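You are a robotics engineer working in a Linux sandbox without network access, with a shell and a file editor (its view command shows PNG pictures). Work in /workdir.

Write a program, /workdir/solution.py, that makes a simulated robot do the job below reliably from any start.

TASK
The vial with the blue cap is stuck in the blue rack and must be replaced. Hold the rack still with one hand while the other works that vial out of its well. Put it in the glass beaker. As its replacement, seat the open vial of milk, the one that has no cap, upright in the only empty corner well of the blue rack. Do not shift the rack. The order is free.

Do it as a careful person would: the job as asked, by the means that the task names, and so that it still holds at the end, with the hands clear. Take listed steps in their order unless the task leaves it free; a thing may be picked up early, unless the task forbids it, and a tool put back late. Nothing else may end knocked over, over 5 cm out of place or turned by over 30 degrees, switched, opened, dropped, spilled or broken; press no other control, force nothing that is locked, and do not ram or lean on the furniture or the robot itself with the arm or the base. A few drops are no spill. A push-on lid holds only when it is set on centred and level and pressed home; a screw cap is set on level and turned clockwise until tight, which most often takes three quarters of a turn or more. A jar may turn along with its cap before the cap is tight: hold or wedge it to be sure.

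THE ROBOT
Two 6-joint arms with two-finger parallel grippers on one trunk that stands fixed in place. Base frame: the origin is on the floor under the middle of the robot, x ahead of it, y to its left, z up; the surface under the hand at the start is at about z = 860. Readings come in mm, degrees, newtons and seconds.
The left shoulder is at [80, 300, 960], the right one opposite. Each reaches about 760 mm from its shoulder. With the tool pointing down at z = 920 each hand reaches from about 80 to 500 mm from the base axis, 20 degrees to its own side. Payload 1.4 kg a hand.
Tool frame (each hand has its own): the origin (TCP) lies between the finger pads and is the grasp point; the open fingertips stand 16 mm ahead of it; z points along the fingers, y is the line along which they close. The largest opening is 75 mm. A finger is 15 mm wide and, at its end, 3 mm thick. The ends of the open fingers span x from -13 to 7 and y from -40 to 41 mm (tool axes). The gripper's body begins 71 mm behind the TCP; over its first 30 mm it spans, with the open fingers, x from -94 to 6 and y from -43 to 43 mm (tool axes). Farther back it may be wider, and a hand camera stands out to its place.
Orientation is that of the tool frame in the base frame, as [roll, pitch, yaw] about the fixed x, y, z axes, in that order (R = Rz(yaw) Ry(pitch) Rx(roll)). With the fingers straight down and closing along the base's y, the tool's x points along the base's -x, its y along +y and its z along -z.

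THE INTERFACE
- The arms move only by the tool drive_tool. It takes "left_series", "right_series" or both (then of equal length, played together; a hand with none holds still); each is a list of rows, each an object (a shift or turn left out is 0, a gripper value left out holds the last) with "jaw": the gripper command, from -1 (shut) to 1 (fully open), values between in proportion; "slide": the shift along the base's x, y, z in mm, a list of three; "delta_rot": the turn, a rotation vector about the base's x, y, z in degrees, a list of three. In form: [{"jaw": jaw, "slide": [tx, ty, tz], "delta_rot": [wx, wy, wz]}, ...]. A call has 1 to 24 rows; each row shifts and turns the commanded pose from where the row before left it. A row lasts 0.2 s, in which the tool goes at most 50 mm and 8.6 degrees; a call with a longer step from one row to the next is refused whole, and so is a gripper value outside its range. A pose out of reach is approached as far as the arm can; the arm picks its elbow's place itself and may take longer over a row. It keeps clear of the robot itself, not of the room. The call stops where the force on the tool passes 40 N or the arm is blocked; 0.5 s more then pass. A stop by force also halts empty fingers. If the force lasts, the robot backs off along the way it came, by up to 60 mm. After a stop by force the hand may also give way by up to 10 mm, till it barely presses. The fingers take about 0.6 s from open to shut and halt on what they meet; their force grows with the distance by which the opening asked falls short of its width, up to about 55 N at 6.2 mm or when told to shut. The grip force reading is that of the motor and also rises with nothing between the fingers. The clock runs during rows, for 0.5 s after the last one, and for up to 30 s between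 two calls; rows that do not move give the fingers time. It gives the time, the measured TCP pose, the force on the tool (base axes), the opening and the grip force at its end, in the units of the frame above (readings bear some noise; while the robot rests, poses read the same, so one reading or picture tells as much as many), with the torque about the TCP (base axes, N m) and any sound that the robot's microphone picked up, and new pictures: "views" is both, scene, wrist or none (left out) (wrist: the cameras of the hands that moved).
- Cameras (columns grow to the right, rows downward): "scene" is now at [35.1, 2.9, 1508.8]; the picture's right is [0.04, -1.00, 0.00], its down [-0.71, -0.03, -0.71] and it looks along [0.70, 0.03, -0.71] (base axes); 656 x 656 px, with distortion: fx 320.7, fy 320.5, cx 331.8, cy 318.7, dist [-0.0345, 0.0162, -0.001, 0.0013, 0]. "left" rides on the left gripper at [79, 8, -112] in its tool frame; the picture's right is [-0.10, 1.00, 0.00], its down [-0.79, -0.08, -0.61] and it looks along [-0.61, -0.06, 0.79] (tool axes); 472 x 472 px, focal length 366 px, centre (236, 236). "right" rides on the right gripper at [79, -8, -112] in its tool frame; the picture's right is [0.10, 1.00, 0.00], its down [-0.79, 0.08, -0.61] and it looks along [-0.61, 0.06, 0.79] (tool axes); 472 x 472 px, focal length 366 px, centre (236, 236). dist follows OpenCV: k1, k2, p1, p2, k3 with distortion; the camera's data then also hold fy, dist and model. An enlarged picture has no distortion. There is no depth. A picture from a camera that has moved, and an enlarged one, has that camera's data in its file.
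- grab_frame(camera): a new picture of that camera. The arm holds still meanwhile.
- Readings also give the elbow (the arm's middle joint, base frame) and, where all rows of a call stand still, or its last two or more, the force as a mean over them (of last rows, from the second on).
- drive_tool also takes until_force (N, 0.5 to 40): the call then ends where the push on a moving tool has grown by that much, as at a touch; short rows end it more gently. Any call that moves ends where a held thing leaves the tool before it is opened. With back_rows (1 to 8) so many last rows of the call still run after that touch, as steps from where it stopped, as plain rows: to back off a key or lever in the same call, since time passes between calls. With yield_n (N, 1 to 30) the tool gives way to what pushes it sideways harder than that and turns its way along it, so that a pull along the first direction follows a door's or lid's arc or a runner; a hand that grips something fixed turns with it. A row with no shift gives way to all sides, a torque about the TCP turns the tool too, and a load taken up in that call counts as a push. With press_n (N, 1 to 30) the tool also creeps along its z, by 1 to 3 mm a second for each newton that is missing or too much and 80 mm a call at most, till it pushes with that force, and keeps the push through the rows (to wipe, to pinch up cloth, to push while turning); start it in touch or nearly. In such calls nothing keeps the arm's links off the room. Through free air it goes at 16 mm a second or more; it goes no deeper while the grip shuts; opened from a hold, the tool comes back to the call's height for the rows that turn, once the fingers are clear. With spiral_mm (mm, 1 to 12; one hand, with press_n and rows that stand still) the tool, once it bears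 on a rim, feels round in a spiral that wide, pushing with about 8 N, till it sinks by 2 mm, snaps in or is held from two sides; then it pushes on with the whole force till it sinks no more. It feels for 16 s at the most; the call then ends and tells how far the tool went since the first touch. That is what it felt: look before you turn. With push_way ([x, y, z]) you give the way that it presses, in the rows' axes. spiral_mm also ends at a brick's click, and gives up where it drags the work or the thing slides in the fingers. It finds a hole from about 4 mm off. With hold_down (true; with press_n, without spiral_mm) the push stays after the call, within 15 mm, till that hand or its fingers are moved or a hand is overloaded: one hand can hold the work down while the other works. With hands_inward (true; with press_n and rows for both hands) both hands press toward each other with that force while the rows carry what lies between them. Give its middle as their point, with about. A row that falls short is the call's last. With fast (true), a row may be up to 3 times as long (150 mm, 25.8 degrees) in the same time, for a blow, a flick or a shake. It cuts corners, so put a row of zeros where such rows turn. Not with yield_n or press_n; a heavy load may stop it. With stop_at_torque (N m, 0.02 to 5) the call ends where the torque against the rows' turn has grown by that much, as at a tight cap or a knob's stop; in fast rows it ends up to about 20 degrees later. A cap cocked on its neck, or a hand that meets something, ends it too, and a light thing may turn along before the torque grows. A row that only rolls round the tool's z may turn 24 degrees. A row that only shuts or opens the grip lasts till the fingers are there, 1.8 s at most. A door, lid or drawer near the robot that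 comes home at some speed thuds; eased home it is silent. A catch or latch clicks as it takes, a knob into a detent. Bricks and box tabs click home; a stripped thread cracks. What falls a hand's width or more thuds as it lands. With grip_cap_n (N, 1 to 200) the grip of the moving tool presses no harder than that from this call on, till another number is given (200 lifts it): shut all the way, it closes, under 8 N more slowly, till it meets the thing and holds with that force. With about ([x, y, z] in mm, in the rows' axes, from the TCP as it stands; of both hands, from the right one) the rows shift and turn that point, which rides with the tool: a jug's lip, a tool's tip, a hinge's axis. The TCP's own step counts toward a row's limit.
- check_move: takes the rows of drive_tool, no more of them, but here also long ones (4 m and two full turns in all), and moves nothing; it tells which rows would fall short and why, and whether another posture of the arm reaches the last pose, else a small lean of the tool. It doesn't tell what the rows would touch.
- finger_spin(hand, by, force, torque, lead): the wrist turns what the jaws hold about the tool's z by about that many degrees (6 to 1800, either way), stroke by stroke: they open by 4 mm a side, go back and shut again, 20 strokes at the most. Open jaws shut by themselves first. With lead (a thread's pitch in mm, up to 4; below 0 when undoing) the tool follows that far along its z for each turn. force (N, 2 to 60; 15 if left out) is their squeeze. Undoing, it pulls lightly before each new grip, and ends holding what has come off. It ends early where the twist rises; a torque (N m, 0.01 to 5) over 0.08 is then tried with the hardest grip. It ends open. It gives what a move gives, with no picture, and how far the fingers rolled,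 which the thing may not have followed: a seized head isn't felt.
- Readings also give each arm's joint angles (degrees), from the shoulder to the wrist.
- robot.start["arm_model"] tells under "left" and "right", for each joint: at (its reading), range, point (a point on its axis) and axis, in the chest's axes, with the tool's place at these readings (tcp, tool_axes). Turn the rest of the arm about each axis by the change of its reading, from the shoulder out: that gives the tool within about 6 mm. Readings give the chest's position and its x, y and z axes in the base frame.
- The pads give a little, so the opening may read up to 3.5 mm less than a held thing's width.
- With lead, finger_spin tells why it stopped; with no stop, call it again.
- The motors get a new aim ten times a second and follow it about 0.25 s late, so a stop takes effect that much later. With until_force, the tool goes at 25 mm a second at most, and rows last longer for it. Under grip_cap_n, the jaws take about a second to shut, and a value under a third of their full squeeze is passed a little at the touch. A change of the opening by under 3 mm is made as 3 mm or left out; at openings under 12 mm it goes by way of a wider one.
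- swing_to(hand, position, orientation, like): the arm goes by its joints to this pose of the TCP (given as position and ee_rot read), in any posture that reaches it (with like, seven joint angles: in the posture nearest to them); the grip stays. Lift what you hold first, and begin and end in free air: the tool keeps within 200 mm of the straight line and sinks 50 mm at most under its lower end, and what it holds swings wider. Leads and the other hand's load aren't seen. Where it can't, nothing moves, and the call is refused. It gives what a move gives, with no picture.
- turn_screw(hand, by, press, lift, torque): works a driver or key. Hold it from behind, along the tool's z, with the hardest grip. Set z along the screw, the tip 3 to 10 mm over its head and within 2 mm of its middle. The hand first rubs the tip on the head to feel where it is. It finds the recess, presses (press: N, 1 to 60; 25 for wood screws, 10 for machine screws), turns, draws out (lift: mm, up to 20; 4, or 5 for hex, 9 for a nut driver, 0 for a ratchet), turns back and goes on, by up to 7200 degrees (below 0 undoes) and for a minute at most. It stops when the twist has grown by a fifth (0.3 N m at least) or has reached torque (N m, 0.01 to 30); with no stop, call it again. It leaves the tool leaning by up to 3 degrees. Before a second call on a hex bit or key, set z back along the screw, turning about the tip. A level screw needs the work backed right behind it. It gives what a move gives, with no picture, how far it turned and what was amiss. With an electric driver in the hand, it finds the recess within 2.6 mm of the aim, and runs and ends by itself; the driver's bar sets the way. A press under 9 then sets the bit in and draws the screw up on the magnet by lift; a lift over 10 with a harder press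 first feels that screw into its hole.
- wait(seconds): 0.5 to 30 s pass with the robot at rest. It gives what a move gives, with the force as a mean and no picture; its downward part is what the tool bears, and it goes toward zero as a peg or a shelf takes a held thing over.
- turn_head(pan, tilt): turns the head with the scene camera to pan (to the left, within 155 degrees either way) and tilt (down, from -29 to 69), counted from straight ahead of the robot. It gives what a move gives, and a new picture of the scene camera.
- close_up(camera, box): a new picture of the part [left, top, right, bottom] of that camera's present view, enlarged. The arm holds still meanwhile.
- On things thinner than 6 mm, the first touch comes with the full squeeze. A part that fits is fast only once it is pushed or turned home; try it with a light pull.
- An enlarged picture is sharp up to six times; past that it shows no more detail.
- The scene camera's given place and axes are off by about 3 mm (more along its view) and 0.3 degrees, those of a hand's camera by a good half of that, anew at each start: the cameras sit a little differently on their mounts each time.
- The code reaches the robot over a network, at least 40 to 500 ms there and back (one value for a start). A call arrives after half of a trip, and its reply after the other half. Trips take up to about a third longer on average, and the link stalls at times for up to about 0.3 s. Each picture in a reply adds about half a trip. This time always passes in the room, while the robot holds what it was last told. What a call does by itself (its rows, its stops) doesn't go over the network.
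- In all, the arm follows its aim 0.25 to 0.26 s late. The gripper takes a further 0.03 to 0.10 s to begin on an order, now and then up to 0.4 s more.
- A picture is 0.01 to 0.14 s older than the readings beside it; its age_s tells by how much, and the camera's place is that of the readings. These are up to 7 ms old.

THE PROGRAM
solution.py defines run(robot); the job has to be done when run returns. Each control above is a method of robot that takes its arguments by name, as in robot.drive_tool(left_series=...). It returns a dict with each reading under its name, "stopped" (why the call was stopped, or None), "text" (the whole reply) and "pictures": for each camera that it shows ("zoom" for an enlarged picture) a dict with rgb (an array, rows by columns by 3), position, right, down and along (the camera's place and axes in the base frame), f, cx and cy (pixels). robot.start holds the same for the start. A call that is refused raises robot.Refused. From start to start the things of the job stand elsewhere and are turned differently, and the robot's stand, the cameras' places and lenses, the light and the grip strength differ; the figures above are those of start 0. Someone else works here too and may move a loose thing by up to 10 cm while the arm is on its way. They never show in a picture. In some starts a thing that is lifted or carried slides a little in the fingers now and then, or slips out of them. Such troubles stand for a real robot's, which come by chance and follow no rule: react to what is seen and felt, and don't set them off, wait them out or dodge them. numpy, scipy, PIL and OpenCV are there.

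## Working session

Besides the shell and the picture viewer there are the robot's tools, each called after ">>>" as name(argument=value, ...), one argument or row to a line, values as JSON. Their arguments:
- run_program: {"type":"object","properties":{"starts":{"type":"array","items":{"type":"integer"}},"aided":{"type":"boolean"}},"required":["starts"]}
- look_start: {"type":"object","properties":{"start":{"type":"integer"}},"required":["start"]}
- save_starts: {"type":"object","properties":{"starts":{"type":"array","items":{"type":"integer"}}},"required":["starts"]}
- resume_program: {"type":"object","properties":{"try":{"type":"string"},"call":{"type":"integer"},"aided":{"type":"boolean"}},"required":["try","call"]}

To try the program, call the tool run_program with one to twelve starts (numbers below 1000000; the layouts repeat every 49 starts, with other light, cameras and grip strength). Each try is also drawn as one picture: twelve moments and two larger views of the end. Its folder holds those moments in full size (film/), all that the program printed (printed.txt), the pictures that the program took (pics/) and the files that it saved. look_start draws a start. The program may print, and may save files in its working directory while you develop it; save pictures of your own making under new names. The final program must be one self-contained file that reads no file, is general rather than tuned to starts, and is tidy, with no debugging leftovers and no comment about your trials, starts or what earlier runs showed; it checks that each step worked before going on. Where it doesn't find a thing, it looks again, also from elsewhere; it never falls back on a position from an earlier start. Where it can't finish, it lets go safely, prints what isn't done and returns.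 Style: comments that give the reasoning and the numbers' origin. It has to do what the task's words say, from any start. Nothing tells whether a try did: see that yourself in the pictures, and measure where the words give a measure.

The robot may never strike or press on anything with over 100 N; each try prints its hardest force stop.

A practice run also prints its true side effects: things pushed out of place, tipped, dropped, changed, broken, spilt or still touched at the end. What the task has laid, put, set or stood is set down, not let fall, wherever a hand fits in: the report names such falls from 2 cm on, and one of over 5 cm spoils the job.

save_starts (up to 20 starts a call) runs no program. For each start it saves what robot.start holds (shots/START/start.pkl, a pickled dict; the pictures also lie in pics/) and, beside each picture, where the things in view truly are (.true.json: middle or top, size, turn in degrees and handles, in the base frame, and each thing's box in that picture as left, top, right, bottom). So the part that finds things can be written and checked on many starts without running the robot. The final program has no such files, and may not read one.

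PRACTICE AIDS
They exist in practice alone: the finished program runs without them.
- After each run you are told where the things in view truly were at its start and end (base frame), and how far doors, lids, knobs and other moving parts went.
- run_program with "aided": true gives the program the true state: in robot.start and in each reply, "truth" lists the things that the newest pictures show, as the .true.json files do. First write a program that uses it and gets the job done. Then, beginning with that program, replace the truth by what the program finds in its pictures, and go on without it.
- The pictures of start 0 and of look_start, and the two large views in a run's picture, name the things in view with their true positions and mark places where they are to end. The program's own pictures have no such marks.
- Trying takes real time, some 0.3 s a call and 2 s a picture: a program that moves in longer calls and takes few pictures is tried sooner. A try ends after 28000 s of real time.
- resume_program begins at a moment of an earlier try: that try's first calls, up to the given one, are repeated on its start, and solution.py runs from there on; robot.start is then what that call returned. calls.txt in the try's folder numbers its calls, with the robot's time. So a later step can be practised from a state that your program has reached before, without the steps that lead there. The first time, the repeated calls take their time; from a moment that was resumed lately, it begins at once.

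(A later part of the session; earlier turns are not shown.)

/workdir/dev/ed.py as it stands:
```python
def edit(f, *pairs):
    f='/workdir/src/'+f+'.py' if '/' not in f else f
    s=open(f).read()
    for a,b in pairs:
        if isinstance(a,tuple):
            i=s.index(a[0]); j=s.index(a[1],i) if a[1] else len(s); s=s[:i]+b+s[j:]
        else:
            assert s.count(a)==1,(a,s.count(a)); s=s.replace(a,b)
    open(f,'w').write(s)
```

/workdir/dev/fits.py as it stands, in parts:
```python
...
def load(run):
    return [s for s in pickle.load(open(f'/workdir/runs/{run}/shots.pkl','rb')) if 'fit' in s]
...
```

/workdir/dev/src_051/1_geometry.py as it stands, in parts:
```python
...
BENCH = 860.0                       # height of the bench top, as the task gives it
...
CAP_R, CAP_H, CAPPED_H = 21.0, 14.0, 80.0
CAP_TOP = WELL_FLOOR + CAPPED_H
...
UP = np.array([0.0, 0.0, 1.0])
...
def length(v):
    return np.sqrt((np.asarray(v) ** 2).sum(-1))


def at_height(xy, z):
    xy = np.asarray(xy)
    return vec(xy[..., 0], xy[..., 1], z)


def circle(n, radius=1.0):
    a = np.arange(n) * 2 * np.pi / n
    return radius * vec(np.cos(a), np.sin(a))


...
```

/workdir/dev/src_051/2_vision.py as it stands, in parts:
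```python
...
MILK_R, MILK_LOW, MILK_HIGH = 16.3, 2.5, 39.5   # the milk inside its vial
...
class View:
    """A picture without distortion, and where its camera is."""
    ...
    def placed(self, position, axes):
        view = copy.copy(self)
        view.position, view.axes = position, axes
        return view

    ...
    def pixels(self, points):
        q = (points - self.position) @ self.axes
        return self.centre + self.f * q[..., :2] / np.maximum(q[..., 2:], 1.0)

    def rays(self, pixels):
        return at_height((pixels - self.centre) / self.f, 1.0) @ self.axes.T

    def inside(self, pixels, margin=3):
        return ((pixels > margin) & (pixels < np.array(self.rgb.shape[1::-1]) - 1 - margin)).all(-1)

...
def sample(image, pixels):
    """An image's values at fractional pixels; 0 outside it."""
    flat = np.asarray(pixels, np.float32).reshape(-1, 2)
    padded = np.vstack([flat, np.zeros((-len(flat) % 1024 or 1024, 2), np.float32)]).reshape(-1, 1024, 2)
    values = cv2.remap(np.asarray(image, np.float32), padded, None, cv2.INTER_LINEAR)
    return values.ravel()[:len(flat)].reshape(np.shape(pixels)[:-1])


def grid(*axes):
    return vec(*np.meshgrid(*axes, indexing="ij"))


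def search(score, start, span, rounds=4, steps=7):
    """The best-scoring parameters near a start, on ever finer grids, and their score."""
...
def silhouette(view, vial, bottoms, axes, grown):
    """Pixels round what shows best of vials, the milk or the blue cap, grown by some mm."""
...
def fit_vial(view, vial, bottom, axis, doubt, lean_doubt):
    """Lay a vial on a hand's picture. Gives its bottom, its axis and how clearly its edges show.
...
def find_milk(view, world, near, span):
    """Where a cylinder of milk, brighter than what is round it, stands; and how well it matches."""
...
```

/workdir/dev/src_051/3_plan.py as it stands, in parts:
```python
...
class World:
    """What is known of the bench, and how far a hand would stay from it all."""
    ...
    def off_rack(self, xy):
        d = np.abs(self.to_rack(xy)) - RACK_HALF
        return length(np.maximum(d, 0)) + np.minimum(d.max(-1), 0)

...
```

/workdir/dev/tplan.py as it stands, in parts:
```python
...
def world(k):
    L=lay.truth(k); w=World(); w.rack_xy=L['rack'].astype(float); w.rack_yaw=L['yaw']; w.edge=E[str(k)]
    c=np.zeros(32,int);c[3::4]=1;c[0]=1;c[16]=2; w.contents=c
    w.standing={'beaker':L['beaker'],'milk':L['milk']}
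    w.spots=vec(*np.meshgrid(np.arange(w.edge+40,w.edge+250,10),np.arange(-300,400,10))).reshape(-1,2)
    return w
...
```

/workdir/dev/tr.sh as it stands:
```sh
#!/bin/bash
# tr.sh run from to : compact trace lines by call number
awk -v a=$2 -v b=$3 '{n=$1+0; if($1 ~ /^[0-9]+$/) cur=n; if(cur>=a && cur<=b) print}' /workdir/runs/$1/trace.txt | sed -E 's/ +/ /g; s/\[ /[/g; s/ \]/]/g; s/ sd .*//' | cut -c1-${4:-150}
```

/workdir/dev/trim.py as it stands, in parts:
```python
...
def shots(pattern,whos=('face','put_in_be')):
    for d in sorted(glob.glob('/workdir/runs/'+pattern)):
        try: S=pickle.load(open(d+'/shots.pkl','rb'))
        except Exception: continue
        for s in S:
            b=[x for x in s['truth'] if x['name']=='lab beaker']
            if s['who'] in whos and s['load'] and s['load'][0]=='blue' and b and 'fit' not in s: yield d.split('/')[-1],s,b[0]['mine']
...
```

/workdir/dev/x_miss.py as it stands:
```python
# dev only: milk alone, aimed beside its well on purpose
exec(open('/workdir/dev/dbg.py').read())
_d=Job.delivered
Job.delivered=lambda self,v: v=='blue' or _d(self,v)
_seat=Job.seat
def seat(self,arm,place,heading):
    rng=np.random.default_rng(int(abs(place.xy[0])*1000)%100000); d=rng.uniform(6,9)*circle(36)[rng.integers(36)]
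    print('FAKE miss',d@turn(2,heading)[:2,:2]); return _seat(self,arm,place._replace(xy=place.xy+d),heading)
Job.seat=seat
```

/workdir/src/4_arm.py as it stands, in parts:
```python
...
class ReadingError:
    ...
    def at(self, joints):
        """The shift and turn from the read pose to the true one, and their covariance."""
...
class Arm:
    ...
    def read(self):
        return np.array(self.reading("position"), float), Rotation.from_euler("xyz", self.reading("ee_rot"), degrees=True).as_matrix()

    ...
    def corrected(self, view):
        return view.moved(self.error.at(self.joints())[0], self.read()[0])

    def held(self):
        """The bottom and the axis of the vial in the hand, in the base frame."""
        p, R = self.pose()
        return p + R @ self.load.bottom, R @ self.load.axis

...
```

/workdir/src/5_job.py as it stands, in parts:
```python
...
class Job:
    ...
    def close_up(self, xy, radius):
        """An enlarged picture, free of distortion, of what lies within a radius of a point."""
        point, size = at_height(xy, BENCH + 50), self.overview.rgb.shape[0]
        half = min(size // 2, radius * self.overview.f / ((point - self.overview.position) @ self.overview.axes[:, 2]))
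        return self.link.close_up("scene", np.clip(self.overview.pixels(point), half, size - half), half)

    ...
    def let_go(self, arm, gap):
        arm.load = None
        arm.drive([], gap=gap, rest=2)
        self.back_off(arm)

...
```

```bash
cd /workdir && cat dev/dbg.py | head -150; for r in 053_start14 053_start20 053_start3 053_start8 054_start14 054_start210 054_start3; do echo == $r; grep -n -E "FAKE|load|Setback" runs/$r/trace.txt | sed -E 's/ +/ /g; s/\[ /[/g' | cut -c1-190 | tail -9; done
```

```text
"""debug helpers: load the program's parts and log each call"""
import glob,pickle,sys
for f in sorted(glob.glob('/workdir/src/*.py')): exec(compile(open(f).read(),f,'exec'))
np.set_printoptions(precision=1,suppress=True,linewidth=220)
LOG=[];TRUTH={};JOB=[];SHOTS=[];LAST={}
_call=Link.call
def call(self,control,**kw):
    r=_call(self,control,**kw); LOG.append(control); note_truth(r)
    for k,p in (r.get('pictures') or {}).items(): LAST['picture']=p
    if r.get('stopped'): print('!! %d STOPPED'%len(LOG),r['stopped'])
    for l in r['text'].splitlines():
        if 'sound' in l.lower() or 'heard' in l.lower(): print('!! %d'%len(LOG),l)
    return r
Link.call=call
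def to_mine(c):
    w=JOB[0].world; k=TRUTH['rack0']
    if 'off' not in TRUTH: TRUTH['off']=w.rack_xy-k['centre'][:2]
    return at_height(np.array(c[:2])+TRUTH['off'],c[2])
def note_truth(r):
    T=r.get('truth',[]) or []
    for x in T:
        if x['name']=='sample rack':
            TRUTH.setdefault('rack0',x)
            if (x['centre'],x['yaw'])!=(TRUTH.get('rack',x)['centre'],TRUTH.get('rack',x)['yaw']): print('!! %d rack moved'%len(LOG),np.subtract(x['centre'],TRUTH['rack0']['centre']),x['yaw']-TRUTH['rack0']['yaw'])
            TRUTH['rack']=x
        if x['name']=='lab beaker':
            if length(np.subtract(x['centre'],TRUTH.get('beaker',x)['centre']))>2: print('!! %d beaker moved'%len(LOG),np.subtract(x['centre'],TRUTH['beaker']['centre']))
            TRUTH['beaker']=x
    if T: TRUTH['now']=T
def truths():
    if 'rack0' not in TRUTH or JOB[0].world.rack_xy is None: return ''
    o=[]
    for x in TRUTH['now']:
        if x['name']=='spare vial': o.append('vial%s t%d'%(to_mine(x['centre'])-[0,0,38],x['tilt']))
        if x['name']=='lab beaker': o.append('beaker%s'%to_mine(x['centre'])[:2])
    return 'TRUE '+' '.join(o)
_drive=Arm.drive
def drive(self,poses,gap=None,rest=0,**o):
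    try: _drive(self,poses,gap,rest,**o)
    finally:
        p,R=self.read(); r=self.link.readings; h=self.hand
        print('%3d %5.1f'%(len(LOG),r['time']),h[0].upper(),'%-9s'%caller(),self.pose()[0],('b%s'%self.held()[0] if self.load else ''),'lag',p-self.aim[0],to_rotvec(R@self.aim[1].T),'F',np.round(r[h+'_ft_force']).astype(int),'gap',r[h+'_finger_gap'],round(r[h+'_grasp_force']))
Arm.drive=drive
_learn=Arm.learn
def learn(self,view):
    b=self.error.at(self.joints()); n=_learn(self,view); a=self.error.at(self.joints())
    print('%3d   learn'%len(LOG),self.hand,n,'err',a[0],'change',a[0]-b[0],'sd',np.sqrt(np.diag(b[1])),'->',np.sqrt(np.diag(a[1]))[:3]); return n
Arm.learn=learn
def caller():
    f=sys._getframe(2)
    while ('5_job' not in f.f_code.co_filename or f.f_code.co_name=='steer') and f.f_back: f=f.f_back
    return f.f_code.co_name[:9]
def shoot(view,who,arm=None,**more):
    w=JOB[0].world; ok='rack0' in TRUTH and w.rack_xy is not None
    SHOTS.append(dict(n=len(LOG),who=who,hand=arm and arm.hand,picture=LAST['picture'],position=view.position,axes=view.axes,pose=arm and arm.pose(),load=arm and arm.load and tuple(arm.load),
        truth=[dict(x,mine=to_mine(x['centre'])) for x in TRUTH['now'] if 'centre' in x] if ok else [],rack=(w.rack_xy,w.rack_yaw,None if w.contents is None else w.contents.copy()),standing=dict(w.standing),**more))
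_view=Arm.view
def view(self):
    v=_view(self); shoot(self.corrected(v),caller(),self)
    print('%3d   view'%len(LOG),caller(),truths()); return v
Arm.view=view
_close=Job.close_up
def close_up(self,xy,radius):
    v=_close(self,xy,radius); shoot(v,'head '+sys._getframe(1).f_code.co_name); print('%3d   head'%len(LOG),truths()); return v
Job.close_up=close_up
_fit=fit_vial
def fit_vial(view,vial,bottom,frame,doubt,ld):
    r=_fit(view,vial,bottom,frame,doubt,ld); arm=min(JOB[0].arms.values(),key=lambda a:length(a.pose()[0]-view.position))
    if not SHOTS or SHOTS[-1]['n']!=len(LOG) or 'fit' not in SHOTS[-1]: shoot(view,'fit '+caller(),arm,fit=(vial,bottom,frame,doubt,ld))
    ts=[x for x in SHOTS[-1]['truth'] if x['name']=='spare vial']; R=arm.pose()[1]; H=turn(2,np.degrees(np.arctan2(R[1,2],R[0,2]))); e=''
    if ts:
        t=min(ts,key=lambda x:length(x['mine']-r[0]-38*r[1])); e='ERR %s tilt %d'%((r[0]+38*r[1]-t['mine'])@H,t['tilt'])
    print('%3d   fit'%len(LOG),vial,r[0],'moved',(r[0]-bottom)@H,'lean',np.degrees(r[1]@H)[:2],'%.2f'%r[2],e); return r
def traced(name,fmt):
    f=globals()[name]
    def g(*a,**k):
        r=f(*a,**k); print('     ' if 'plan' not in name else '%d'%len(LOG)+'>',name,fmt(a,r)); return r
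    globals()[name]=g
traced('find_beaker',lambda a,r:'%s %.2f'%r)
traced('find_cap',lambda a,r:'%s %.2f'%r)
traced('plan_hold',lambda a,r:'c%.0f %s t%s'%(r[0],a[0].to_rack(r[1]) if r[1] is not None else None,r[3]))
traced('find_milk',lambda a,r:'%s %.2f'%r)
def fmt_route(r): return ' > '.join('%s t%d a%d b%d s%+d/%+d c%d'%(t.hand[0].upper(),t.grip.tilt,t.grip.ahead,t.grip.below,round(t.source_heading-bearing(t.hand,t.source.xy)) if t.source else 0,round(t.goal_heading-bearing(t.hand,t.goal.xy)),t.cost) for t in r)
traced('plan_routes',lambda a,r:fmt_route(r[0]) if r else 'NONE')
_init=Job.__init__
def init(self,robot): _init(self,robot); JOB[:]=[self]; note_truth(robot.start)
Job.__init__=init
_run=run
def run(robot):
    import io,contextlib,traceback
    buf=io.StringIO()
    with contextlib.redirect_stdout(buf):
        try: _run(robot)
        except Exception: traceback.print_exc(file=buf)
    open('trace.txt','w').write(buf.getvalue()); pickle.dump(SHOTS,open('shots.pkl','wb'))
    print('\n'.join(l[:150] for l in buf.getvalue().splitlines() if not (l[:3].strip().isdigit() and l[3]==' ' or l[:4]=='    ')))
_rims=find_rims
def find_rims(*a):
    for r in _rims(*a):
        if len(a)>3: print('      rim %s %.2f'%r)
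        yield r
== 053_start14
30:FAKE miss [2.4 5.6]
81:Setback: the vial of milk did not go into its well.
89:FAKE miss [-6.1 4. ]
== 053_start20
31:FAKE miss [-4.8 4.9]
== 053_start3
32:FAKE miss [-2.5 -7.8]
== 053_start8
32:FAKE miss [-5.3 -2.9]
== 054_start14
30:FAKE miss [6.5 -2.8]
108:Setback: the vial of milk is not where it was.
143:Setback: the vial of milk is not where it was.
176:Setback: the vial of milk is not where it was.
211:Setback: the right hand was stopped: stopped in row 9 (right hand): the force on the tool passed its limit at 40 N (the readings are from after the stop); the commanded pose is now the m
244:Setback: the vial of milk is not where it was.
277:Setback: the vial of milk is not where it was.
310:Setback: the vial of milk is not where it was.
== 054_start210
37:FAKE miss [-3.2 -7.4]
== 054_start3
34:FAKE miss [-6.9 2.2]
```

```bash
cd /workdir && for r in 053_start14 053_start20 053_start3 053_start8 054_start14 054_start210 054_start3; do echo == $r; awk '/FAKE/{f=1} f' runs/$r/trace.txt | grep -E "^ *[0-9]+ +fit|back_off|Setback" | head -12| sed -E 's/ +/ /g; s/\[ /[/g; s/ lag .*//' | cut -c1-150; done
```

```text
== 053_start14
 26 fit milk [500.3 61.4 994.4] moved [-2.9 1. 1.2] lean [20.9 -2.9] 0.42 ERR [-0.1 -2.3 -0.3] tilt 20
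 31 fit milk [703.3 107.1 957.3] moved [1.4 -1.4 -0.1] lean [-0.9 1.5] 0.43 ERR [0.4 3. -2.8] tilt 2
 37 fit milk [702.8 108.4 953.4] moved [1.1 0.1 0. ] lean [-2. 0.3] 0.41 ERR [-0.3 0.5 -0.6] tilt 0
Setback: the vial of milk did not go into its well.
 76 fit milk [384.7 543.9 1013. ] moved [0.3 0.4 -0. ] lean [-0.1 -0. ] 0.41 ERR [-1.3 8.4 6. ] tilt 4
 80 fit milk [496.8 65.7 1003.3] moved [-0. 0.6 -0.1] lean [18. -1.4] 0.42 ERR [0.3 -2.6 -0.7] tilt 19
 84 fit milk [693.9 103.7 960.8] moved [0.9 -1.2 0.1] lean [-3. 1.5] 0.39 ERR [0.1 0.3 -0.2] tilt 2
 91 fit milk [692.3 107.1 945. ] moved [-1.1 0.2 -0. ] lean [3.2 -0.8] 0.44 ERR [1.7 -0.3 -1.1] tilt 4
113 222.2 L back_off [683.9 105.6 964.9]
114 224.5 L back_off [670.5 104.6 1003.2]
== 053_start20
 28 fit milk [447.4 -15. 1035.5] moved [-0.4 -0.1 -0.4] lean [3. -0.9] 0.49 ERR [-0.5 -0.1 -0.5] tilt 4
 33 fit milk [495.5 14.6 959.6] moved [-0.4 -0. 0.2] lean [0.4 0.2] 0.52 ERR [-1. 0.5 -0.4] tilt 1
 40 fit milk [497.2 14.8 947.6] moved [0.4 0.4 -0.1] lean [-0.4 -0.1] 0.56 ERR [-0.9 0.1 -0.4] tilt 1
 62 110.5 R back_off [480.7 8.1 958.7]
 63 112.3 R back_off [480.3 8.5 971.4]
 64 114.4 R back_off [468.3 0.4 1020.3]
== 053_start3
 29 fit milk [526.3 -62.1 1003.5] moved [0.6 0.7 -1. ] lean [28.3 -1.5] 0.47 ERR [-0. 0.2 -1.4] tilt 29
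 35 fit milk [730.7 43. 961.4] moved [2.6 0.9 0.6] lean [-8.1 -0.9] 0.28 ERR [-0.5 -0.3 -1. ] tilt 6
 40 fit milk [728. 39.6 949.6] moved [-1.1 -0.6 -0.2] lean [-5.2 0.3] 0.29 ERR [-1.6 0.5 -0.5] tilt 5
 72 128.8 R back_off [710.6 42. 981.3]
 73 130.8 R back_off [697.7 35.2 1012.3]
== 053_start8
 28 fit milk [438.3 79.1 1001.1] moved [-0.7 0.9 0.3] lean [28.4 -0.6] 0.44 ERR [-0.3 -0.2 1.1] tilt 30
 33 fit milk [661.9 92.9 959.2] moved [1.3 -0.2 -0.2] lean [0.1 -0.4] 0.45 ERR [2.6 1.4 3.2] tilt 1
 40 fit milk [658.5 92.9 942. ] moved [-0.3 -0.1 0.3] lean [0.2 -0.4] 0.47 ERR [0.1 -0.5 -1. ] tilt 1
 64 119.5 L back_off [648.8 96.6 955. ]
 65 121.4 L back_off [649.1 96.8 967.7]
 66 123.7 L back_off [634.6 93.7 1017.2]
== 054_start14
 26 fit milk [504.1 55.8 998.4] moved [-0.3 0.1 0.5] lean [19. -1.9] 0.41 ERR [0.2 -2.8 -0.7] tilt 20
 31 fit milk [707.8 101.6 960.7] moved [0.2 -0.9 0.2] lean [-1.9 0.8] 0.41 ERR [0.1 1.9 -2.3] tilt 2
 36 fit milk [709.3 100.3 950.7] moved [1.4 -0.1 -0.5] lean [-4.1 0.5] 0.42 ERR [-0.2 0.1 -0.4] tilt 1
 46 fit milk [697.6 105.4 949.6] moved [-8. 5.4 -14.3] lean [2.9 -1.6] 0.40 ERR [8. -5.2 6.6] tilt 4
 59 119.1 L back_off [695.5 105.2 1014.3]
 60 121.3 L back_off [682. 103.7 1067.2]
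 86 fit milk [764.1 -367.3 899.6] moved [2.9 26.1 39.6] lean [-0.2 0.1] 0.26 ERR [140.6 -458.8 -21.4] tilt 54
 88 fit milk [772.3 -372.8 893.8] moved [1.9 24.6 33.8] lean [0.2 0.1] 0.24 ERR [326.5 -361.2 -27.2] tilt 54
 90 fit milk [779.1 -367.8 889.1] moved [17.9 27.6 29.1] lean [0. 0.] 0.23 ERR [155.4 -457.5 -31.9] tilt 54
Setback: the vial of milk is not where it was.
 91 200.7 R back_off [567.8 -367.3 1001. ]
 92 202.9 R back_off [552.9 -365.1 1054.1]
== 054_start210
 33 fit milk [509.5 50.3 992.8] moved [-2.3 -0.6 0.7] lean [16.6 -1.6] 0.45 ERR [-0.1 -3.1 0.1] tilt 16
 37 fit milk [705.6 99.9 961.4] moved [0.1 0.3 0.3] lean [-0.2 -0.7] 0.34 ERR [-0.5 4. -2.6] tilt 0
 41 fit milk [707.3 92.8 953.3] moved [0.7 0.1 0.3] lean [-0.7 0. ] 0.30 ERR [-2.5 -1.5 0.3] tilt 0
 54 fit milk [703.3 99.4 964. ] moved [-0.5 -0.3 -0.2] lean [1.4 -0.7] 0.39 ERR [-2.2 -2. -1. ] tilt 2
 73 116.7 L back_off [697. 99.8 971.1]
 74 118.7 L back_off [683.4 97.1 1007. ]
== 054_start3
 31 fit milk [530.7 -60.2 1000.2] moved [0.1 0.9 -0.3] lean [22.1 -0.4] 0.44 ERR [0.2 0.9 -0.8] tilt 22
 36 fit milk [723. 49.3 963.3] moved [3. -0.1 0.4] lean [-6.8 -0.3] 0.23 ERR [-0.6 -0.2 0. ] tilt 5
 39 fit milk [720.6 47.9 951.1] moved [-0.1 -0.5 0.4] lean [-5. 0.4] 0.26 ERR [-1.3 -0.3 -0. ] tilt 3
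 48 fit milk [716.8 46.4 962.6] moved [-1.4 -0.1 -0.2] lean [-1.2 0.3] 0.24 ERR [-1.1 -0.9 -0.5] tilt 1
 61 fit milk [714.2 52.9 964.3] moved [0.2 0.2 0.2] lean [-2. -0.4] 0.24 ERR [-1.5 0.3 -0.8] tilt 1
 74 fit milk [722.4 42.3 962.2] moved [0.8 0.1 -0.2] lean [-3. 0.] 0.23 ERR [-0.9 -1.9 -0.8] tilt 1
 88 fit milk [714.7 54.7 962.6] moved [-1.4 -0.2 0.2] lean [-2. -0.4] 0.24 ERR [-1.5 1.2 -0.4] tilt 1
101 fit milk [714.3 39.2 961.7] moved [-1.2 -0.4 -0.3] lean [0.6 0.4] 0.25 ERR [-1.8 -3.4 -0.3] tilt 1
120 199.1 R back_off [712. 42.8 985.1]
121 201.1 R back_off [699.4 36.6 1016.4]
```

```bash
cd /workdir && dev/tr.sh 054_start14 34 60 135; python3 - <<'E'
import pickle,cv2,numpy as np
S=pickle.load(open('runs/054_start14/shots.pkl','rb'))
ims=[]
for s in S:
    if s['n'] in (31,35,36,46,57) and s['hand']:
        im=cv2.resize(s['picture']['rgb'],(400,400)); cv2.putText(im,'%d %s'%(s['n'],s['who']),(5,20),0,0.6,(255,255,0),2); ims.append(im)
cv2.imwrite('dev/m1.png',np.hstack(ims)[...,::-1]); print(len(ims))
E
```

```text
 34 76.9 L seat [695.7 99.1 1011.3] b[707.6 101.6 948.8] lag [-1.9 -1. 3.8] [0.1 -0.1 -0.4] F [-12 6 -4] gap 32.2 26
 35 view seat TRUE beaker[603.8 -256.] vial[706.8 100. 951.] t1
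 35 learn left 40 err [9. 7.2 -19.9 2.4 4. -0.5] change [-0. -1.6 2.1 -0. -0.2 -0.2]
 36 fit milk [709.3 100.3 950.7] moved [1.4 -0.1 -0.5] lean [-4.1 0.5] 0.42 ERR [-0.2 0.1 -0.4] tilt 1
 37 81.8 L enter_wel [695.7 98. 1011.6] b[708.7 100.7 948.5] lag [-1.4 -1.2 4.9] [0. -0.1 -0.6] F [0 0 1] gap 32.2 27
 38 83.3 L enter_wel [695.9 98.5 1011.1] b[708.9 101.3 948.] lag [-0.8 -1.1 6.] [-0.1 -0.3 -0.7] F [2 -1 1] gap 32.2 26
 39 84.8 L enter_wel [694.7 99.2 1008.8] b[707. 102.2 945.6] lag [-1.3 -0.6 4.9] [-0.1 0. -0.7] F [-5 2 0] gap 32.2 26
 40 86.3 L lower [695.4 98.6 1004.8] b[707.6 101.6 941.6] lag [-1. -1.1 4.9] [0. 0.1 -0.6] F [3 -1 2] gap 32.2 26
 41 87.8 L lower [699.7 98.4 1004.6] b[713.6 101. 941.7] lag [2.6 -1.2 8.8] [-0.4 -1.6 -0.3] F [12 -6 4] gap 32.2 26
 42 89.3 L lower [695.2 99.9 1004.1] b[707.5 102.9 940.9] lag [0.6 -0.1 11.6] [-0.2 -1.3 -0.2] F [-9 4 -3] gap 32.2 26
 43 90.8 L lower [695.4 99.7 1004.] b[707.8 102.7 940.8] lag [0.4 0.3 15.4] [-0.1 -1.8 0.1] F [-2 2 1] gap 32.2 26
 44 92.2 L lower [696.5 98.3 1003.7] b[708.9 100.9 940.4] lag [1.2 -0.7 19.1] [-0.4 -2.1 0.2] F [-3 1 2] gap 32.2 27
 45 94.7 L enter_wel [694.7 99.6 1027.3] b[706.6 101.9 963.9] lag [3. -1.2 8.4] [-0.6 -1.7 -0.1] F [-9 3 -2] gap 32.2 26
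 46 fit milk [697.6 105.4 949.6] moved [-8. 5.4 -14.3] lean [2.9 -1.6] 0.40 ERR [8. -5.2 6.6] tilt 4
 47 98.4 L enter_wel [694.1 101.3 1013.1] b[696.3 107.4 935.5] lag [-0.7 -1.5 -3.8] [0.3 0.9 -0.1] F [9 -4 2] gap 32.2 27
 48 100.5 L enter_wel [698.9 101.9 1010.9] b[703.5 107.3 933.3] lag [0.4 -1.8 -12.7] [0.6 1.6 -0.2] F [7 -4 0] gap 32.2 26
 49 102.6 L enter_wel [698.6 102. 1017.3] b[704.5 107. 939.8] lag [-0.6 -2.2 -14.4] [0.7 1.8 -0.4] F [10 -4 2] gap 32.2 26
 50 104.1 L lower [699.4 101.9 1012.4] b[706.1 106.5 935.] lag [-0.3 -2.9 -15.1] [0.6 1.8 -0.5] F [9 -4 1] gap 32.2 26
 51 105.5 L lower [698.5 103.4 1010.7] b[705.4 107.9 933.3] lag [-1.2 -2. -12.8] [0.6 1.9 -0.6] F [8 -4 1] gap 32.2 26
 52 107.0 L lower [698.9 102.4 1006.2] b[706.1 106.9 928.8] lag [-1.3 -2.8 -13.2] [0.6 1.8 -0.6] F [16 -8 2] gap 32.2 26
 53 108.8 L lower [701.7 102.3 1004.5] b[710.2 106.3 927.2] lag [1.3 -2.8 -6.7] [0.2 0.9 -0.6] F [9 -5 2] gap 32.2 26
 54 110.6 L lower [701.2 102.6 1004.1] b[710.7 106.1 926.9] lag [2.3 -2.6 0.9] [-0.4 -0.5 -0.5] F [11 -5 3] gap 32.2 27
 55 112.3 L lower [700.9 102.7 1003.5] b[710.3 106.5 926.3] lag [3.4 -2.3 8.1] [-0.7 -1.4 -0.4] F [9 -5 4] gap 32.2 27
 56 113.9 L lower [700.7 103. 1003.1] b[710.1 106.8 925.8] lag [4.4 -1.9 15.4] [-1. -2.4 -0.2] F [5 -3 3] gap 32.2 27
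 57 view seat TRUE beaker[603.8 -256.] vial[714.8 104. 942.] t4
 58 117.2 L let_go [698.2 104.2 999.3] lag [2.1 -0.7 11.5] [-0.5 -1.4 -0.1] F [-1 -1 1] gap 41.2 0
 59 119.1 L back_off [695.5 105.2 1014.3] lag [-0.5 0.4 8.2] [-0.1 -0.7 -0.2] F [-11 4 -3] gap 41.2 0
 60 121.3 L back_off [682. 103.7 1067.2] lag [1.8 2.9 8.5] [-0.2 -0.7 -0.3] F [-8 6 -3] gap 41.2 0
5
```

View /workdir/dev/m1.png

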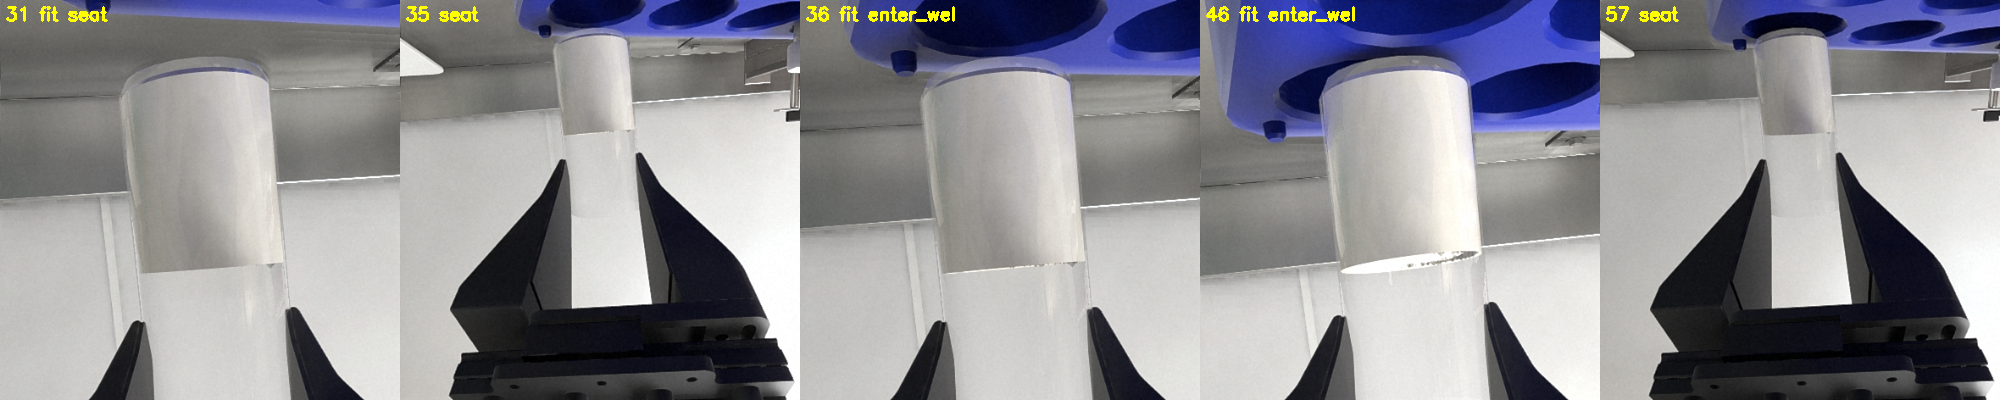

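```bash
cd /workdir && python3 - <<'E'
import pickle,numpy as np,glob
from scipy.spatial.transform import Rotation
np.set_printoptions(precision=2,suppress=True,linewidth=200)
S=pickle.load(open('runs/054_start14/shots.pkl','rb'))
for s in S:
    if s['hand']=='left' and 24<s['n']<60:
        p,R=s['pose']; pic=s['picture']
        print(s['n'],s['who'],'cam in tool',(s['position']-p)@R,Rotation.from_matrix(R.T@s['axes']).as_rotvec(degrees=True),'f %.0f c %.0f %.0f'%(pic['f'],pic['cx'],pic['cy']),pic['rgb'].shape,{k:v for k,v in pic.items() if k in('age_s',)})
# how often is the close-up's camera off its mount?
rows=[]
for f in sorted(glob.glob('runs/0[45]*_start*/shots.pkl')):
    try: S=pickle.load(open(f,'rb'))
    except Exception: continue
    ref={}
    for s in S:
        if s['hand'] and s['pose'] is not None:
            p,R=s['pose']; c=(s['position']-p)@R
            if not s['who'].startswith('fit') : ref[s['hand']]=c
            elif s['hand'] in ref and s['load']: rows.append((np.linalg.norm(c-ref[s['hand']]),f.split('/')[1],s['n'],s['who']))
rows.sort(reverse=True); print(len(rows)); [print('%.1f'%r[0],*r[1:]) for r in rows[:14]]
print(np.percentile([r[0] for r in rows],[50,90,99]))
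E
grep -n -m3 -A3 close_up runs/054_start14/calls.txt | cut -c1-200
```

```text
25 calibrate cam in tool [  79.08    6.79 -112.79] [-28.43 -31.33  91.91] f 366 c 236 236 (472, 472, 3) {'age_s': 0.101}
26 fit seat cam in tool [  78.94    6.76 -112.78] [-28.44 -31.33  91.9 ] f 744 c 250 480 (472, 472, 3) {'age_s': 0.098}
30 seat cam in tool [  78.7     6.82 -112.43] [-28.38 -31.4   91.86] f 366 c 236 236 (472, 472, 3) {'age_s': 0.108}
31 fit seat cam in tool [  78.67    6.79 -112.34] [-28.39 -31.4   91.86] f 737 c 252 476 (472, 472, 3) {'age_s': 0.081}
35 seat cam in tool [  79.15    6.72 -112.51] [-28.41 -31.35  91.84] f 366 c 236 236 (472, 472, 3) {'age_s': 0.097}
36 fit enter_wel cam in tool [  79.15    6.72 -112.51] [-28.41 -31.35  91.84] f 737 c 254 476 (472, 472, 3) {'age_s': 0.091}
46 fit enter_wel cam in tool [  89.04   10.92 -113.7 ] [-26.83 -29.65  93.99] f 725 c 252 468 (472, 472, 3) {'age_s': 0.102}
57 seat cam in tool [  78.94    6.76 -112.54] [-28.44 -31.39  91.86] f 366 c 236 236 (472, 472, 3) {'age_s': 0.082}
187
10.8 054_start14 46 fit enter_wel
2.4 052_start210 127 fit seat
1.0 050_start4 101 fit advance
1.0 050_start8 65 fit put_in_be
0.9 049_start2 115 fit tip_in
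0.9 049_start2 119 fit tip_in
0.9 049_start51 119 fit tip_in
0.8 049_start2 113 fit tip_in
0.8 049_start0 56 fit put_in_be
0.8 053_start3 26 fit advance
0.8 054_start13 32 fit stand
0.8 050_start4 106 fit put_in_be
0.8 050_start1 111 fit put_in_be
0.7 049_start49 147 fit tip_in
[0.28 0.68 1.23]
6:6 10.7 s close_up
7:7 11.7 s close_up
8:8 12.8 s close_up
9-9 13.8 s close_up
10-10 15.2 s close_up
11-11 20.9 s drive_tool
```

```bash
cd /workdir && grep -n -E "find_milk|Setback|plan_routes|let_go|Not done" runs/054_start13/trace.txt | sed -E 's/ +/ /g; s/\[ /[/g; s/ lag .*//' | cut -c1-150 | head -24; grep -E "head TRUE" runs/054_start13/trace.txt | sed -n '8,9p' | cut -c1-200; python3 - <<'E'
import pickle,cv2,numpy as np
S=pickle.load(open('runs/054_start13/shots.pkl','rb'))
ims=[s for s in S if s['who'].startswith('head searches') and s['n']>45][:2]
out=[]
for s in ims:
    im=cv2.resize(s['picture']['rgb'],(500,500)); cv2.putText(im,'%d %s'%(s['n'],s['who']),(5,20),0,0.6,(255,255,0),2); out.append(im)
cv2.imwrite('dev/m1.png',np.hstack(out)[...,::-1]); print(len(out))
E
```

```text
11: find_milk [436. -143.9] 1.00
12:10> plan_routes NONE
13:10> plan_routes L t54 a10 b76 s+0/+0 c-51
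37:29> plan_routes NONE
38:29> plan_routes L t49 a3 b72 s+0/+0 c0 > L t54 a10 b76 s+0/+0 c-52
56: 48 83.8 L let_go [448.5 244.9 938.2]
64: find_milk [418.4 187.4] 0.55
66: find_milk [809.4 -399.2] 0.62
68: find_milk [744.1 343.7] 0.63
70: find_milk [808.9 -400.2] 0.62
72: find_milk [744.8 346.4] 0.63
74: find_milk [744.3 344. ] 0.64
76: find_milk [810. -400.9] 0.63
80: find_milk [648. 374.3] 0.23
84: find_milk [461.6 240.5] 0.60
85:Setback: the vial of milk is not seen standing anywhere.
90: find_milk [455.9 205.1] 0.53
92: find_milk [809.2 -399.3] 0.62
94: find_milk [743.9 343.5] 0.67
96: find_milk [812.7 -402.2] 0.61
98: find_milk [746.3 346.7] 0.63
100: find_milk [744.7 344.2] 0.66
102: find_milk [810.2 -400.5] 0.64
106: find_milk [647.8 370. ] 0.22
 56   head TRUE vial[637.9  65.8 885. ] t0 beaker[ 583.9 -260.2] vial[453.9 242.8 860. ] t0
 58   head TRUE beaker[ 583.9 -260.2] vial[453.9 242.8 860. ] t0
2
```

View /workdir/dev/m1.png

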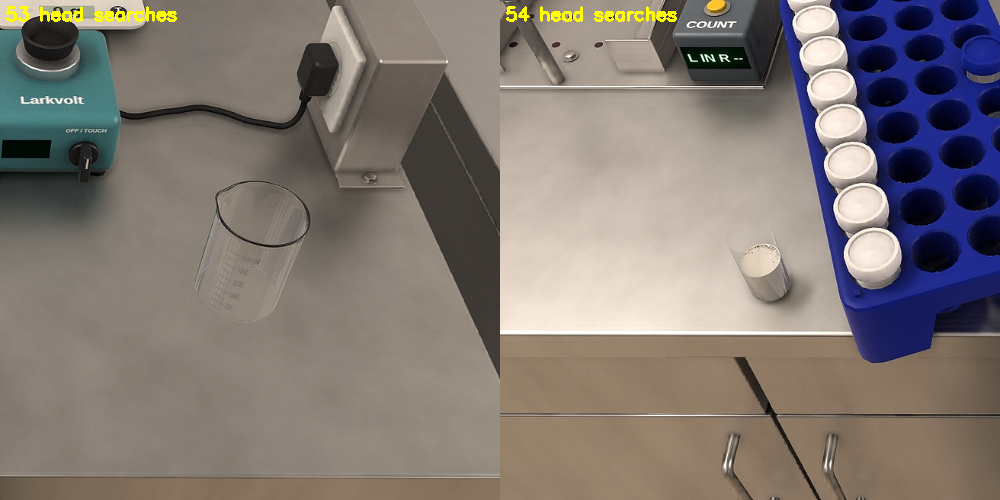

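```bash
cd /workdir && cat > dev/tmilk2.py <<'E'
import glob,pickle,sys
for f in sorted(glob.glob('/workdir/src/*.py')): exec(compile(open(f).read(),f,'exec'))
np.set_printoptions(precision=2,suppress=True,linewidth=200)
from multiprocessing import Pool
def variants(view,world,xy):
    inner, outer = (silhouette(view, "milk", at_height(xy, BENCH), UP, grown) for grown in (-2.5, 2.5))
    li,lo=sample(view.light, inner),sample(view.light, outer); ins=view.inside(outer)
    crossing = xy + (view.position[:2] - xy) * (CAP_TOP - CAP_H / 2 - BENCH - 20) / (view.position[2] - BENCH - 20)
    ok=(np.minimum(world.off_rack(xy), world.off_rack(crossing)) > 0)
    v0=(np.clip((li-lo)/0.3,-0.5,1)*ins).mean(1)
    # glare: wall darker than steel, top about as bright
    top=view.at(view.light,at_height(xy[:,None]+circle(6,8.0),BENCH+MILK_HIGH)).mean(1)
    steel=np.median(lo,1)
    shade=(np.clip((lo-li)/0.2,-0.5,1)*ins)[:,:25].mean(1)
    even=np.exp(-(np.std(lo[:,:16],1)/0.25)**2)
    v1=shade*np.clip((top-steel+0.4)/0.25,0,1)
    v2=v1*even
    v3=v2*np.clip((steel-np.log(150))/0.15,0,1)
    return np.array([v0,v1,v2,v3])*ok
def do(f):
    try: S=pickle.load(open(f,'rb'))
    except Exception: return []
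    out=[]
    for s in S:
        if not s['who'].startswith('head searches') or s['rack'][0] is None or not s['truth']: continue
        view=View(s['picture']); w=World(); w.rack_xy,w.rack_yaw,w.contents=s['rack']
        ray=view.rays(np.array(view.rgb.shape[1::-1])/2); near=(view.position+ray*(BENCH+50-view.position[2])/ray[2])[:2]
        tried = grid(*(np.arange(c - 220, c + 221, 3.0) for c in near)).reshape(-1, 2)
        sc=np.concatenate([variants(view,w,p) for p in np.array_split(tried,4)],1)
        vs=[x for x in s['truth'] if x['name']=='spare vial' and abs(x['mine'][2]-898)<2.0 and x['tilt']<5 and not('blue' in s['standing'] and length(x['mine'][:2]-s['standing']['blue'])<25)]
        allv=[x['mine'][:2] for x in s['truth'] if x['name']=='spare vial']
        far=np.ones(len(tried),bool)
        for a in allv: far&=length(tried-a)>25
        t=None
        if vs and view.inside(view.pixels(vs[0]['mine']),30):
            m=length(tried-vs[0]['mine'][:2])<10
            if m.any(): t=sc[:,m].max(1)
        out.append((f.split('/')[1],s['n'],t,sc[:,far].max(1),tried[far][sc[:,far].argmax(1)],vs[0]['mine'][:2] if vs else None))
    return out
if __name__=='__main__':
    fs=sorted(glob.glob('runs/0[345]*_start*/shots.pkl'))
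    with Pool(6) as P: R=sum(P.map(do,fs),[])
    pickle.dump(R,open('dev/tmilk2.pkl','wb'))
    T=[r for r in R if r[2] is not None]; print(len(fs),len(R),len(T))
    for r in sorted(T,key=lambda r:r[2][0])[:16]: print(r[0],r[1],r[5],'true',r[2],'phantom',r[3])
    P=np.array([r[3] for r in R]); print('phantom pct',np.percentile(P,[50,90,99,100],axis=0))
E
nproc; time python3 dev/tmilk2.py
```

```text
2
42 787 317
054_start13 84 [453.94 242.83] true [0.14 0.96 0.71 0.7 ] phantom [0.61 0.85 0.54 0.3 ]
054_start13 194 [453.94 242.83] true [0.14 0.98 0.73 0.73] phantom [0.61 0.82 0.48 0.27]
054_start13 188 [453.94 242.83] true [0.15 0.95 0.79 0.79] phantom [0.62 0.72 0.51 0.26]
054_start13 164 [453.94 242.83] true [0.15 1.   0.8  0.8 ] phantom [0.58 0.49 0.47 0.3 ]
054_start13 122 [453.94 242.83] true [0.15 0.95 0.73 0.73] phantom [0.62 0.68 0.49 0.29]
054_start13 100 [453.94 242.83] true [0.15 0.94 0.7  0.7 ] phantom [0.62 0.72 0.48 0.3 ]
054_start13 166 [453.94 242.83] true [0.16 0.93 0.71 0.71] phantom [0.61 0.71 0.48 0.28]
054_start13 56 [453.94 242.83] true [0.16 0.95 0.75 0.75] phantom [0.61 0.72 0.51 0.3 ]
054_start13 106 [453.94 242.83] true [0.16 0.99 0.74 0.71] phantom [0.62 0.86 0.47 0.33]
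054_start13 98 [453.94 242.83] true [0.17 0.95 0.74 0.74] phantom [0.52 0.52 0.5  0.24]
054_start13 144 [453.94 242.83] true [0.17 0.99 0.8  0.8 ] phantom [0.61 0.66 0.43 0.31]
054_start13 142 [453.94 242.83] true [0.17 0.93 0.7  0.7 ] phantom [0.52 0.49 0.47 0.25]
054_start13 210 [453.94 242.83] true [0.17 1.   0.79 0.79] phantom [0.59 0.64 0.44 0.31]
054_start13 78 [453.94 242.83] true [0.17 0.96 0.76 0.76] phantom [0.64 0.68 0.47 0.29]
054_start13 208 [453.94 242.83] true [0.18 0.99 0.8  0.8 ] phantom [0.56 0.5  0.48 0.29]
054_start13 62 [453.94 242.83] true [0.18 0.96 0.73 0.73] phantom [0.62 0.7  0.48 0.3 ]
phantom pct [[0.6  0.76 0.53 0.12]
 [0.67 0.82 0.63 0.32]
 [0.73 0.9  0.68 0.46]
 [0.77 0.92 0.74 0.58]]
real	1m55.013s
user	3m11.890s
sys	0m17.360s
```

```bash
cd /workdir && python3 - <<'E'
import re
s=open('dev/tmilk2.py').read()
s=s.replace("return np.array([v0,v1,v2,v3])*ok","""dim=lo[:,:25].min(1)
    v4=v1*np.clip((steel-np.log(150))/0.15,0,1)
    g=np.clip((lo-np.log(150))/0.15,0,1)
    v5=(np.clip((lo-li)/0.2,-0.5,1)*ins*g)[:,:25].mean(1)*np.clip((top-steel+0.4)/0.25,0,1)
    v6=(np.clip((lo-li)/0.2,-0.5,1)*ins*g)[:,:25].mean(1)*(top>np.log(170))
    v7=(np.clip((lo-li)/0.2,-0.5,1)*ins*(lo>np.log(160)))[:,:25].mean(1)*(top>np.log(160))
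    return np.array([v0,v3,v4,v5,v6,v7])*ok""")
s=s.replace("for r in sorted(T,key=lambda r:r[2][0])[:16]:","for r in [r for r in T if r[0]=='054_start13' and r[2][0]<0.3][:3]+sorted([r for r in T if r[0]!='054_start13'],key=lambda r:r[2][0])[:12]:")
open('dev/tmilk2.py','w').write(s)
E
time python3 dev/tmilk2.py
```

```text
42 787 317
054_start13 54 [453.94 242.83] true [0.19 0.77 0.94 0.62 0.62 0.64] phantom [0.53 0.23 0.34 0.36 0.28 0.32]
054_start13 56 [453.94 242.83] true [0.16 0.75 0.95 0.63 0.63 0.63] phantom [0.61 0.3  0.36 0.43 0.27 0.29]
054_start13 60 [453.94 242.83] true [0.2  0.64 0.94 0.53 0.53 0.56] phantom [0.59 0.33 0.36 0.4  0.25 0.33]
042_start0 9 [ 538.4  -207.91] true [0.93 0.1  0.14 0.21 0.21 0.14] phantom [0.62 0.29 0.31 0.42 0.23 0.32]
042_start0 10 [ 538.4  -207.91] true [0.93 0.11 0.15 0.22 0.22 0.14] phantom [0.62 0.29 0.31 0.42 0.23 0.31]
049_start0 125 [453.45   1.09] true [0.94 0.03 0.04 0.03 0.03 0.02] phantom [0.42 0.14 0.14 0.4  0.11 0.18]
049_start0 10 [ 538.45 -207.91] true [0.94 0.11 0.16 0.23 0.23 0.15] phantom [0.61 0.32 0.34 0.42 0.19 0.32]
049_start0 84 [ 538.45 -207.91] true [0.94 0.11 0.16 0.23 0.23 0.16] phantom [0.62 0.32 0.34 0.42 0.14 0.32]
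042_start0 22 [ 538.4  -207.91] true [0.94 0.11 0.15 0.2  0.2  0.14] phantom [0.64 0.31 0.33 0.42 0.16 0.35]
042_start0 19 [ 538.4  -207.91] true [0.94 0.1  0.15 0.19 0.19 0.14] phantom [0.64 0.31 0.33 0.42 0.17 0.35]
049_start0 9 [ 538.45 -207.91] true [0.94 0.1  0.14 0.23 0.23 0.15] phantom [0.61 0.31 0.33 0.42 0.19 0.32]
042_start0 25 [ 538.4  -207.91] true [0.94 0.11 0.15 0.2  0.2  0.14] phantom [0.64 0.31 0.33 0.42 0.16 0.35]
042_start0 16 [ 538.4  -207.91] true [0.94 0.11 0.15 0.2  0.2  0.15] phantom [0.64 0.32 0.33 0.42 0.16 0.35]
042_start0 108 [ 538.4  -207.91] true [0.94 0.11 0.15 0.2  0.2  0.15] phantom [0.64 0.33 0.35 0.42 0.16 0.34]
042_start0 31 [ 538.4  -207.91] true [0.94 0.11 0.16 0.2  0.2  0.14] phantom [0.64 0.32 0.34 0.42 0.17 0.35]
phantom pct [[0.6  0.12 0.17 0.4  0.13 0.24]
 [0.67 0.32 0.44 0.46 0.41 0.43]
 [0.73 0.46 0.52 0.58 0.55 0.6 ]
 [0.77 0.58 0.6  0.61 0.6  0.63]]
real	2m10.815s
user	3m46.480s
sys	0m12.802s
```

```bash
cd /workdir/dev && cat > e1.py <<'E'
from ed import edit
edit('2_vision',
('''    """Where a cylinder of milk, brighter than what is round it, stands; and how well it matches."""
    def bright(xy):
        inner, outer = (silhouette(view, "milk", at_height(xy, BENCH), UP, grown) for grown in (-2.5, 2.5))
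        step = np.clip((sample(view.light, inner) - sample(view.light, outer)) / 0.3, -0.5, 1) * view.inside(outer)
''','''    """Where a cylinder of milk stands, and how well it shows: over 0.9 if it is there, else under 0.8."""
    def match(xy):
        inner, outer = (silhouette(view, "milk", at_height(xy, BENCH), UP, grown) for grown in (-2.5, 2.5))
        step = (sample(view.light, inner) - sample(view.light, outer)) * view.inside(outer)
        bright = np.clip(step / 0.3, -0.5, 1).mean(1)
        # Where the steel glares (over 140 of 255), only the milk's top is as bright, and its wall shows dark.
        steel = np.median(sample(view.light, outer), 1)
        top = view.at(view.light, at_height(xy[:, None] + circle(6, 8.0), BENCH + MILK_HIGH)).mean(1)
        glare = np.clip((steel - np.log(140 + 10)) / 0.15, 0, 1) * np.clip((top - steel + 0.4) / 0.25, 0, 1)
        dark = glare * np.clip(-step[:, :-9] / 0.2, -0.5, 1).mean(1)        # the last nine points edge the top
'''),
("        return step.mean(1) * (np.minimum(","        return np.maximum(bright, dark) * (np.minimum("),
("np.concatenate([bright(part) for","np.concatenate([match(part) for"),
("return search(bright, start, [3, 3])","return search(match, start, [3, 3])"))
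edit('3_plan',("150 - 6 * slack, np.inf)","150 - 6 * np.minimum(slack, 8), np.inf)"))
edit('4_arm',
('''        bottom, axis, clarity = fit_vial(self.corrected(self.link.close_up(self.hand, middle, half)), vial, *self.held(), 6, 6)
''','''        # Camera and vial ride together, so place the picture by the hand, which may have sunk since it was read.
        view = self.link.close_up(self.hand, middle, half).placed(p + R @ self.camera.position, R @ self.camera.axes)
        bottom, axis, clarity = fit_vial(view, vial, p + R @ bottom, R @ axis, 6, 6)
'''))
edit('5_job',
('"milk": (find_milk, 0.75, 0.62)','"milk": (find_milk, 0.82, 0.55)'),
('''    def let_go(self, arm, gap):
        arm.load = None
''','''    def let_go(self, arm, gap):
        self.world.lost[arm.load.vial], arm.load = arm.held()[0][:2], None
'''))
E
python3 e1.py && cd .. && grep -n "lost" src/*.py | grep -v "reach_lost\|lost=\|+ lost" && python3 - <<'E'
import pickle,glob
for f in sorted(glob.glob('/workdir/src/*.py')): exec(compile(open(f).read(),f,'exec'))
np.set_printoptions(precision=1,suppress=True)
for run in ('054_start13','050_start4'):
    S=pickle.load(open(f'runs/{run}/shots.pkl','rb'))
    for s in [s for s in S if s['who'].startswith('head searches')][:9]:
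        view=View(s['picture']); w=World(); w.rack_xy,w.rack_yaw,w.contents=s['rack']
        ray=view.rays(np.array(view.rgb.shape[1::-1])/2); near=(view.position+ray*(BENCH+50-view.position[2])/ray[2])[:2]
        xy,sc=find_milk(view,w,near,200); print(run,s['n'],xy,'%.2f'%sc,[x['mine'][:2] for x in s['truth'] if x['name']=='spare vial'])
E
```

```text
src/3_plan.py:35:        self.lost = {}                          # where a thing that is missing last was
src/4_arm.py:138:            self.world.lost[self.load.vial], self.load = self.held()[0][:2], None
src/5_job.py:93:        pan, best, last = self.pan, None, self.world.standing.get(name, self.world.lost.get(name))
src/5_job.py:104:            self.world.lost[name] = last
src/5_job.py:224:        R = tool_axes(heading, grip.tilt + lean_needed(arm.hand, grip, place, heading, z, lost))
src/5_job.py:246:        self.world.lost[arm.load.vial], arm.load = arm.held()[0][:2], None
054_start13 9 [ 436.  -143.7] 1.00 [array([637.9,  65.8]), array([ 437.9, -143.2])]
054_start13 10 [ 436.  -143.9] 1.00 [array([637.9,  65.8]), array([ 437.9, -143.2])]
054_start13 53 [ 783.7 -382.9] 0.60 [array([453.9, 242.8])]
054_start13 54 [445.  238.1] 1.00 [array([637.9,  65.8]), array([453.9, 242.8])]
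054_start13 55 [ 783.3 -383. ] 0.58 [array([637.9,  65.8]), array([453.9, 242.8])]
054_start13 56 [444.7 237.6] 1.00 [array([637.9,  65.8]), array([453.9, 242.8])]
054_start13 58 [ 782.4 -385.2] 0.61 [array([453.9, 242.8])]
054_start13 60 [443.7 242.6] 0.97 [array([453.9, 242.8])]
054_start13 62 [445.  239.9] 0.99 [array([637.9,  65.8]), array([453.9, 242.8])]
050_start4 9 [ 540.6 -123.6] 1.00 [array([ 541.2, -122.7])]
050_start4 10 [ 540.6 -123.7] 1.00 [array([ 541.2, -122.7])]
050_start4 77 [ 540.6 -123.7] 1.00 [array([446.2,  -2.7]), array([ 541.2, -122.7])]
050_start4 78 [ 540.7 -123.4] 1.00 [array([446.2,  -2.7]), array([ 541.2, -122.7])]
050_start4 79 [ 540.7 -123.8] 1.00 [array([446.2,  -2.7]), array([ 541.2, -122.7])]
050_start4 99 [ 540.7 -123.6] 1.00 [array([ 363.2, -505.7]), array([ 541.2, -122.7])]
050_start4 100 [ 540.7 -123.4] 1.00 [array([ 363.2, -505.7]), array([ 541.2, -122.7])]
050_start4 132 [ 541.  -124.1] 1.00 [array([626.2, -89.7]), array([ 541.2, -122.7])]
050_start4 133 [ 540.7 -122.8] 1.00 [array([626.2, -89.7]), array([ 541.2, -122.7])]
```

```bash
cd /workdir && echo "exec(open('/workdir/dev/x_miss.py').read())" > solution.py
```

```text
(no output)
```

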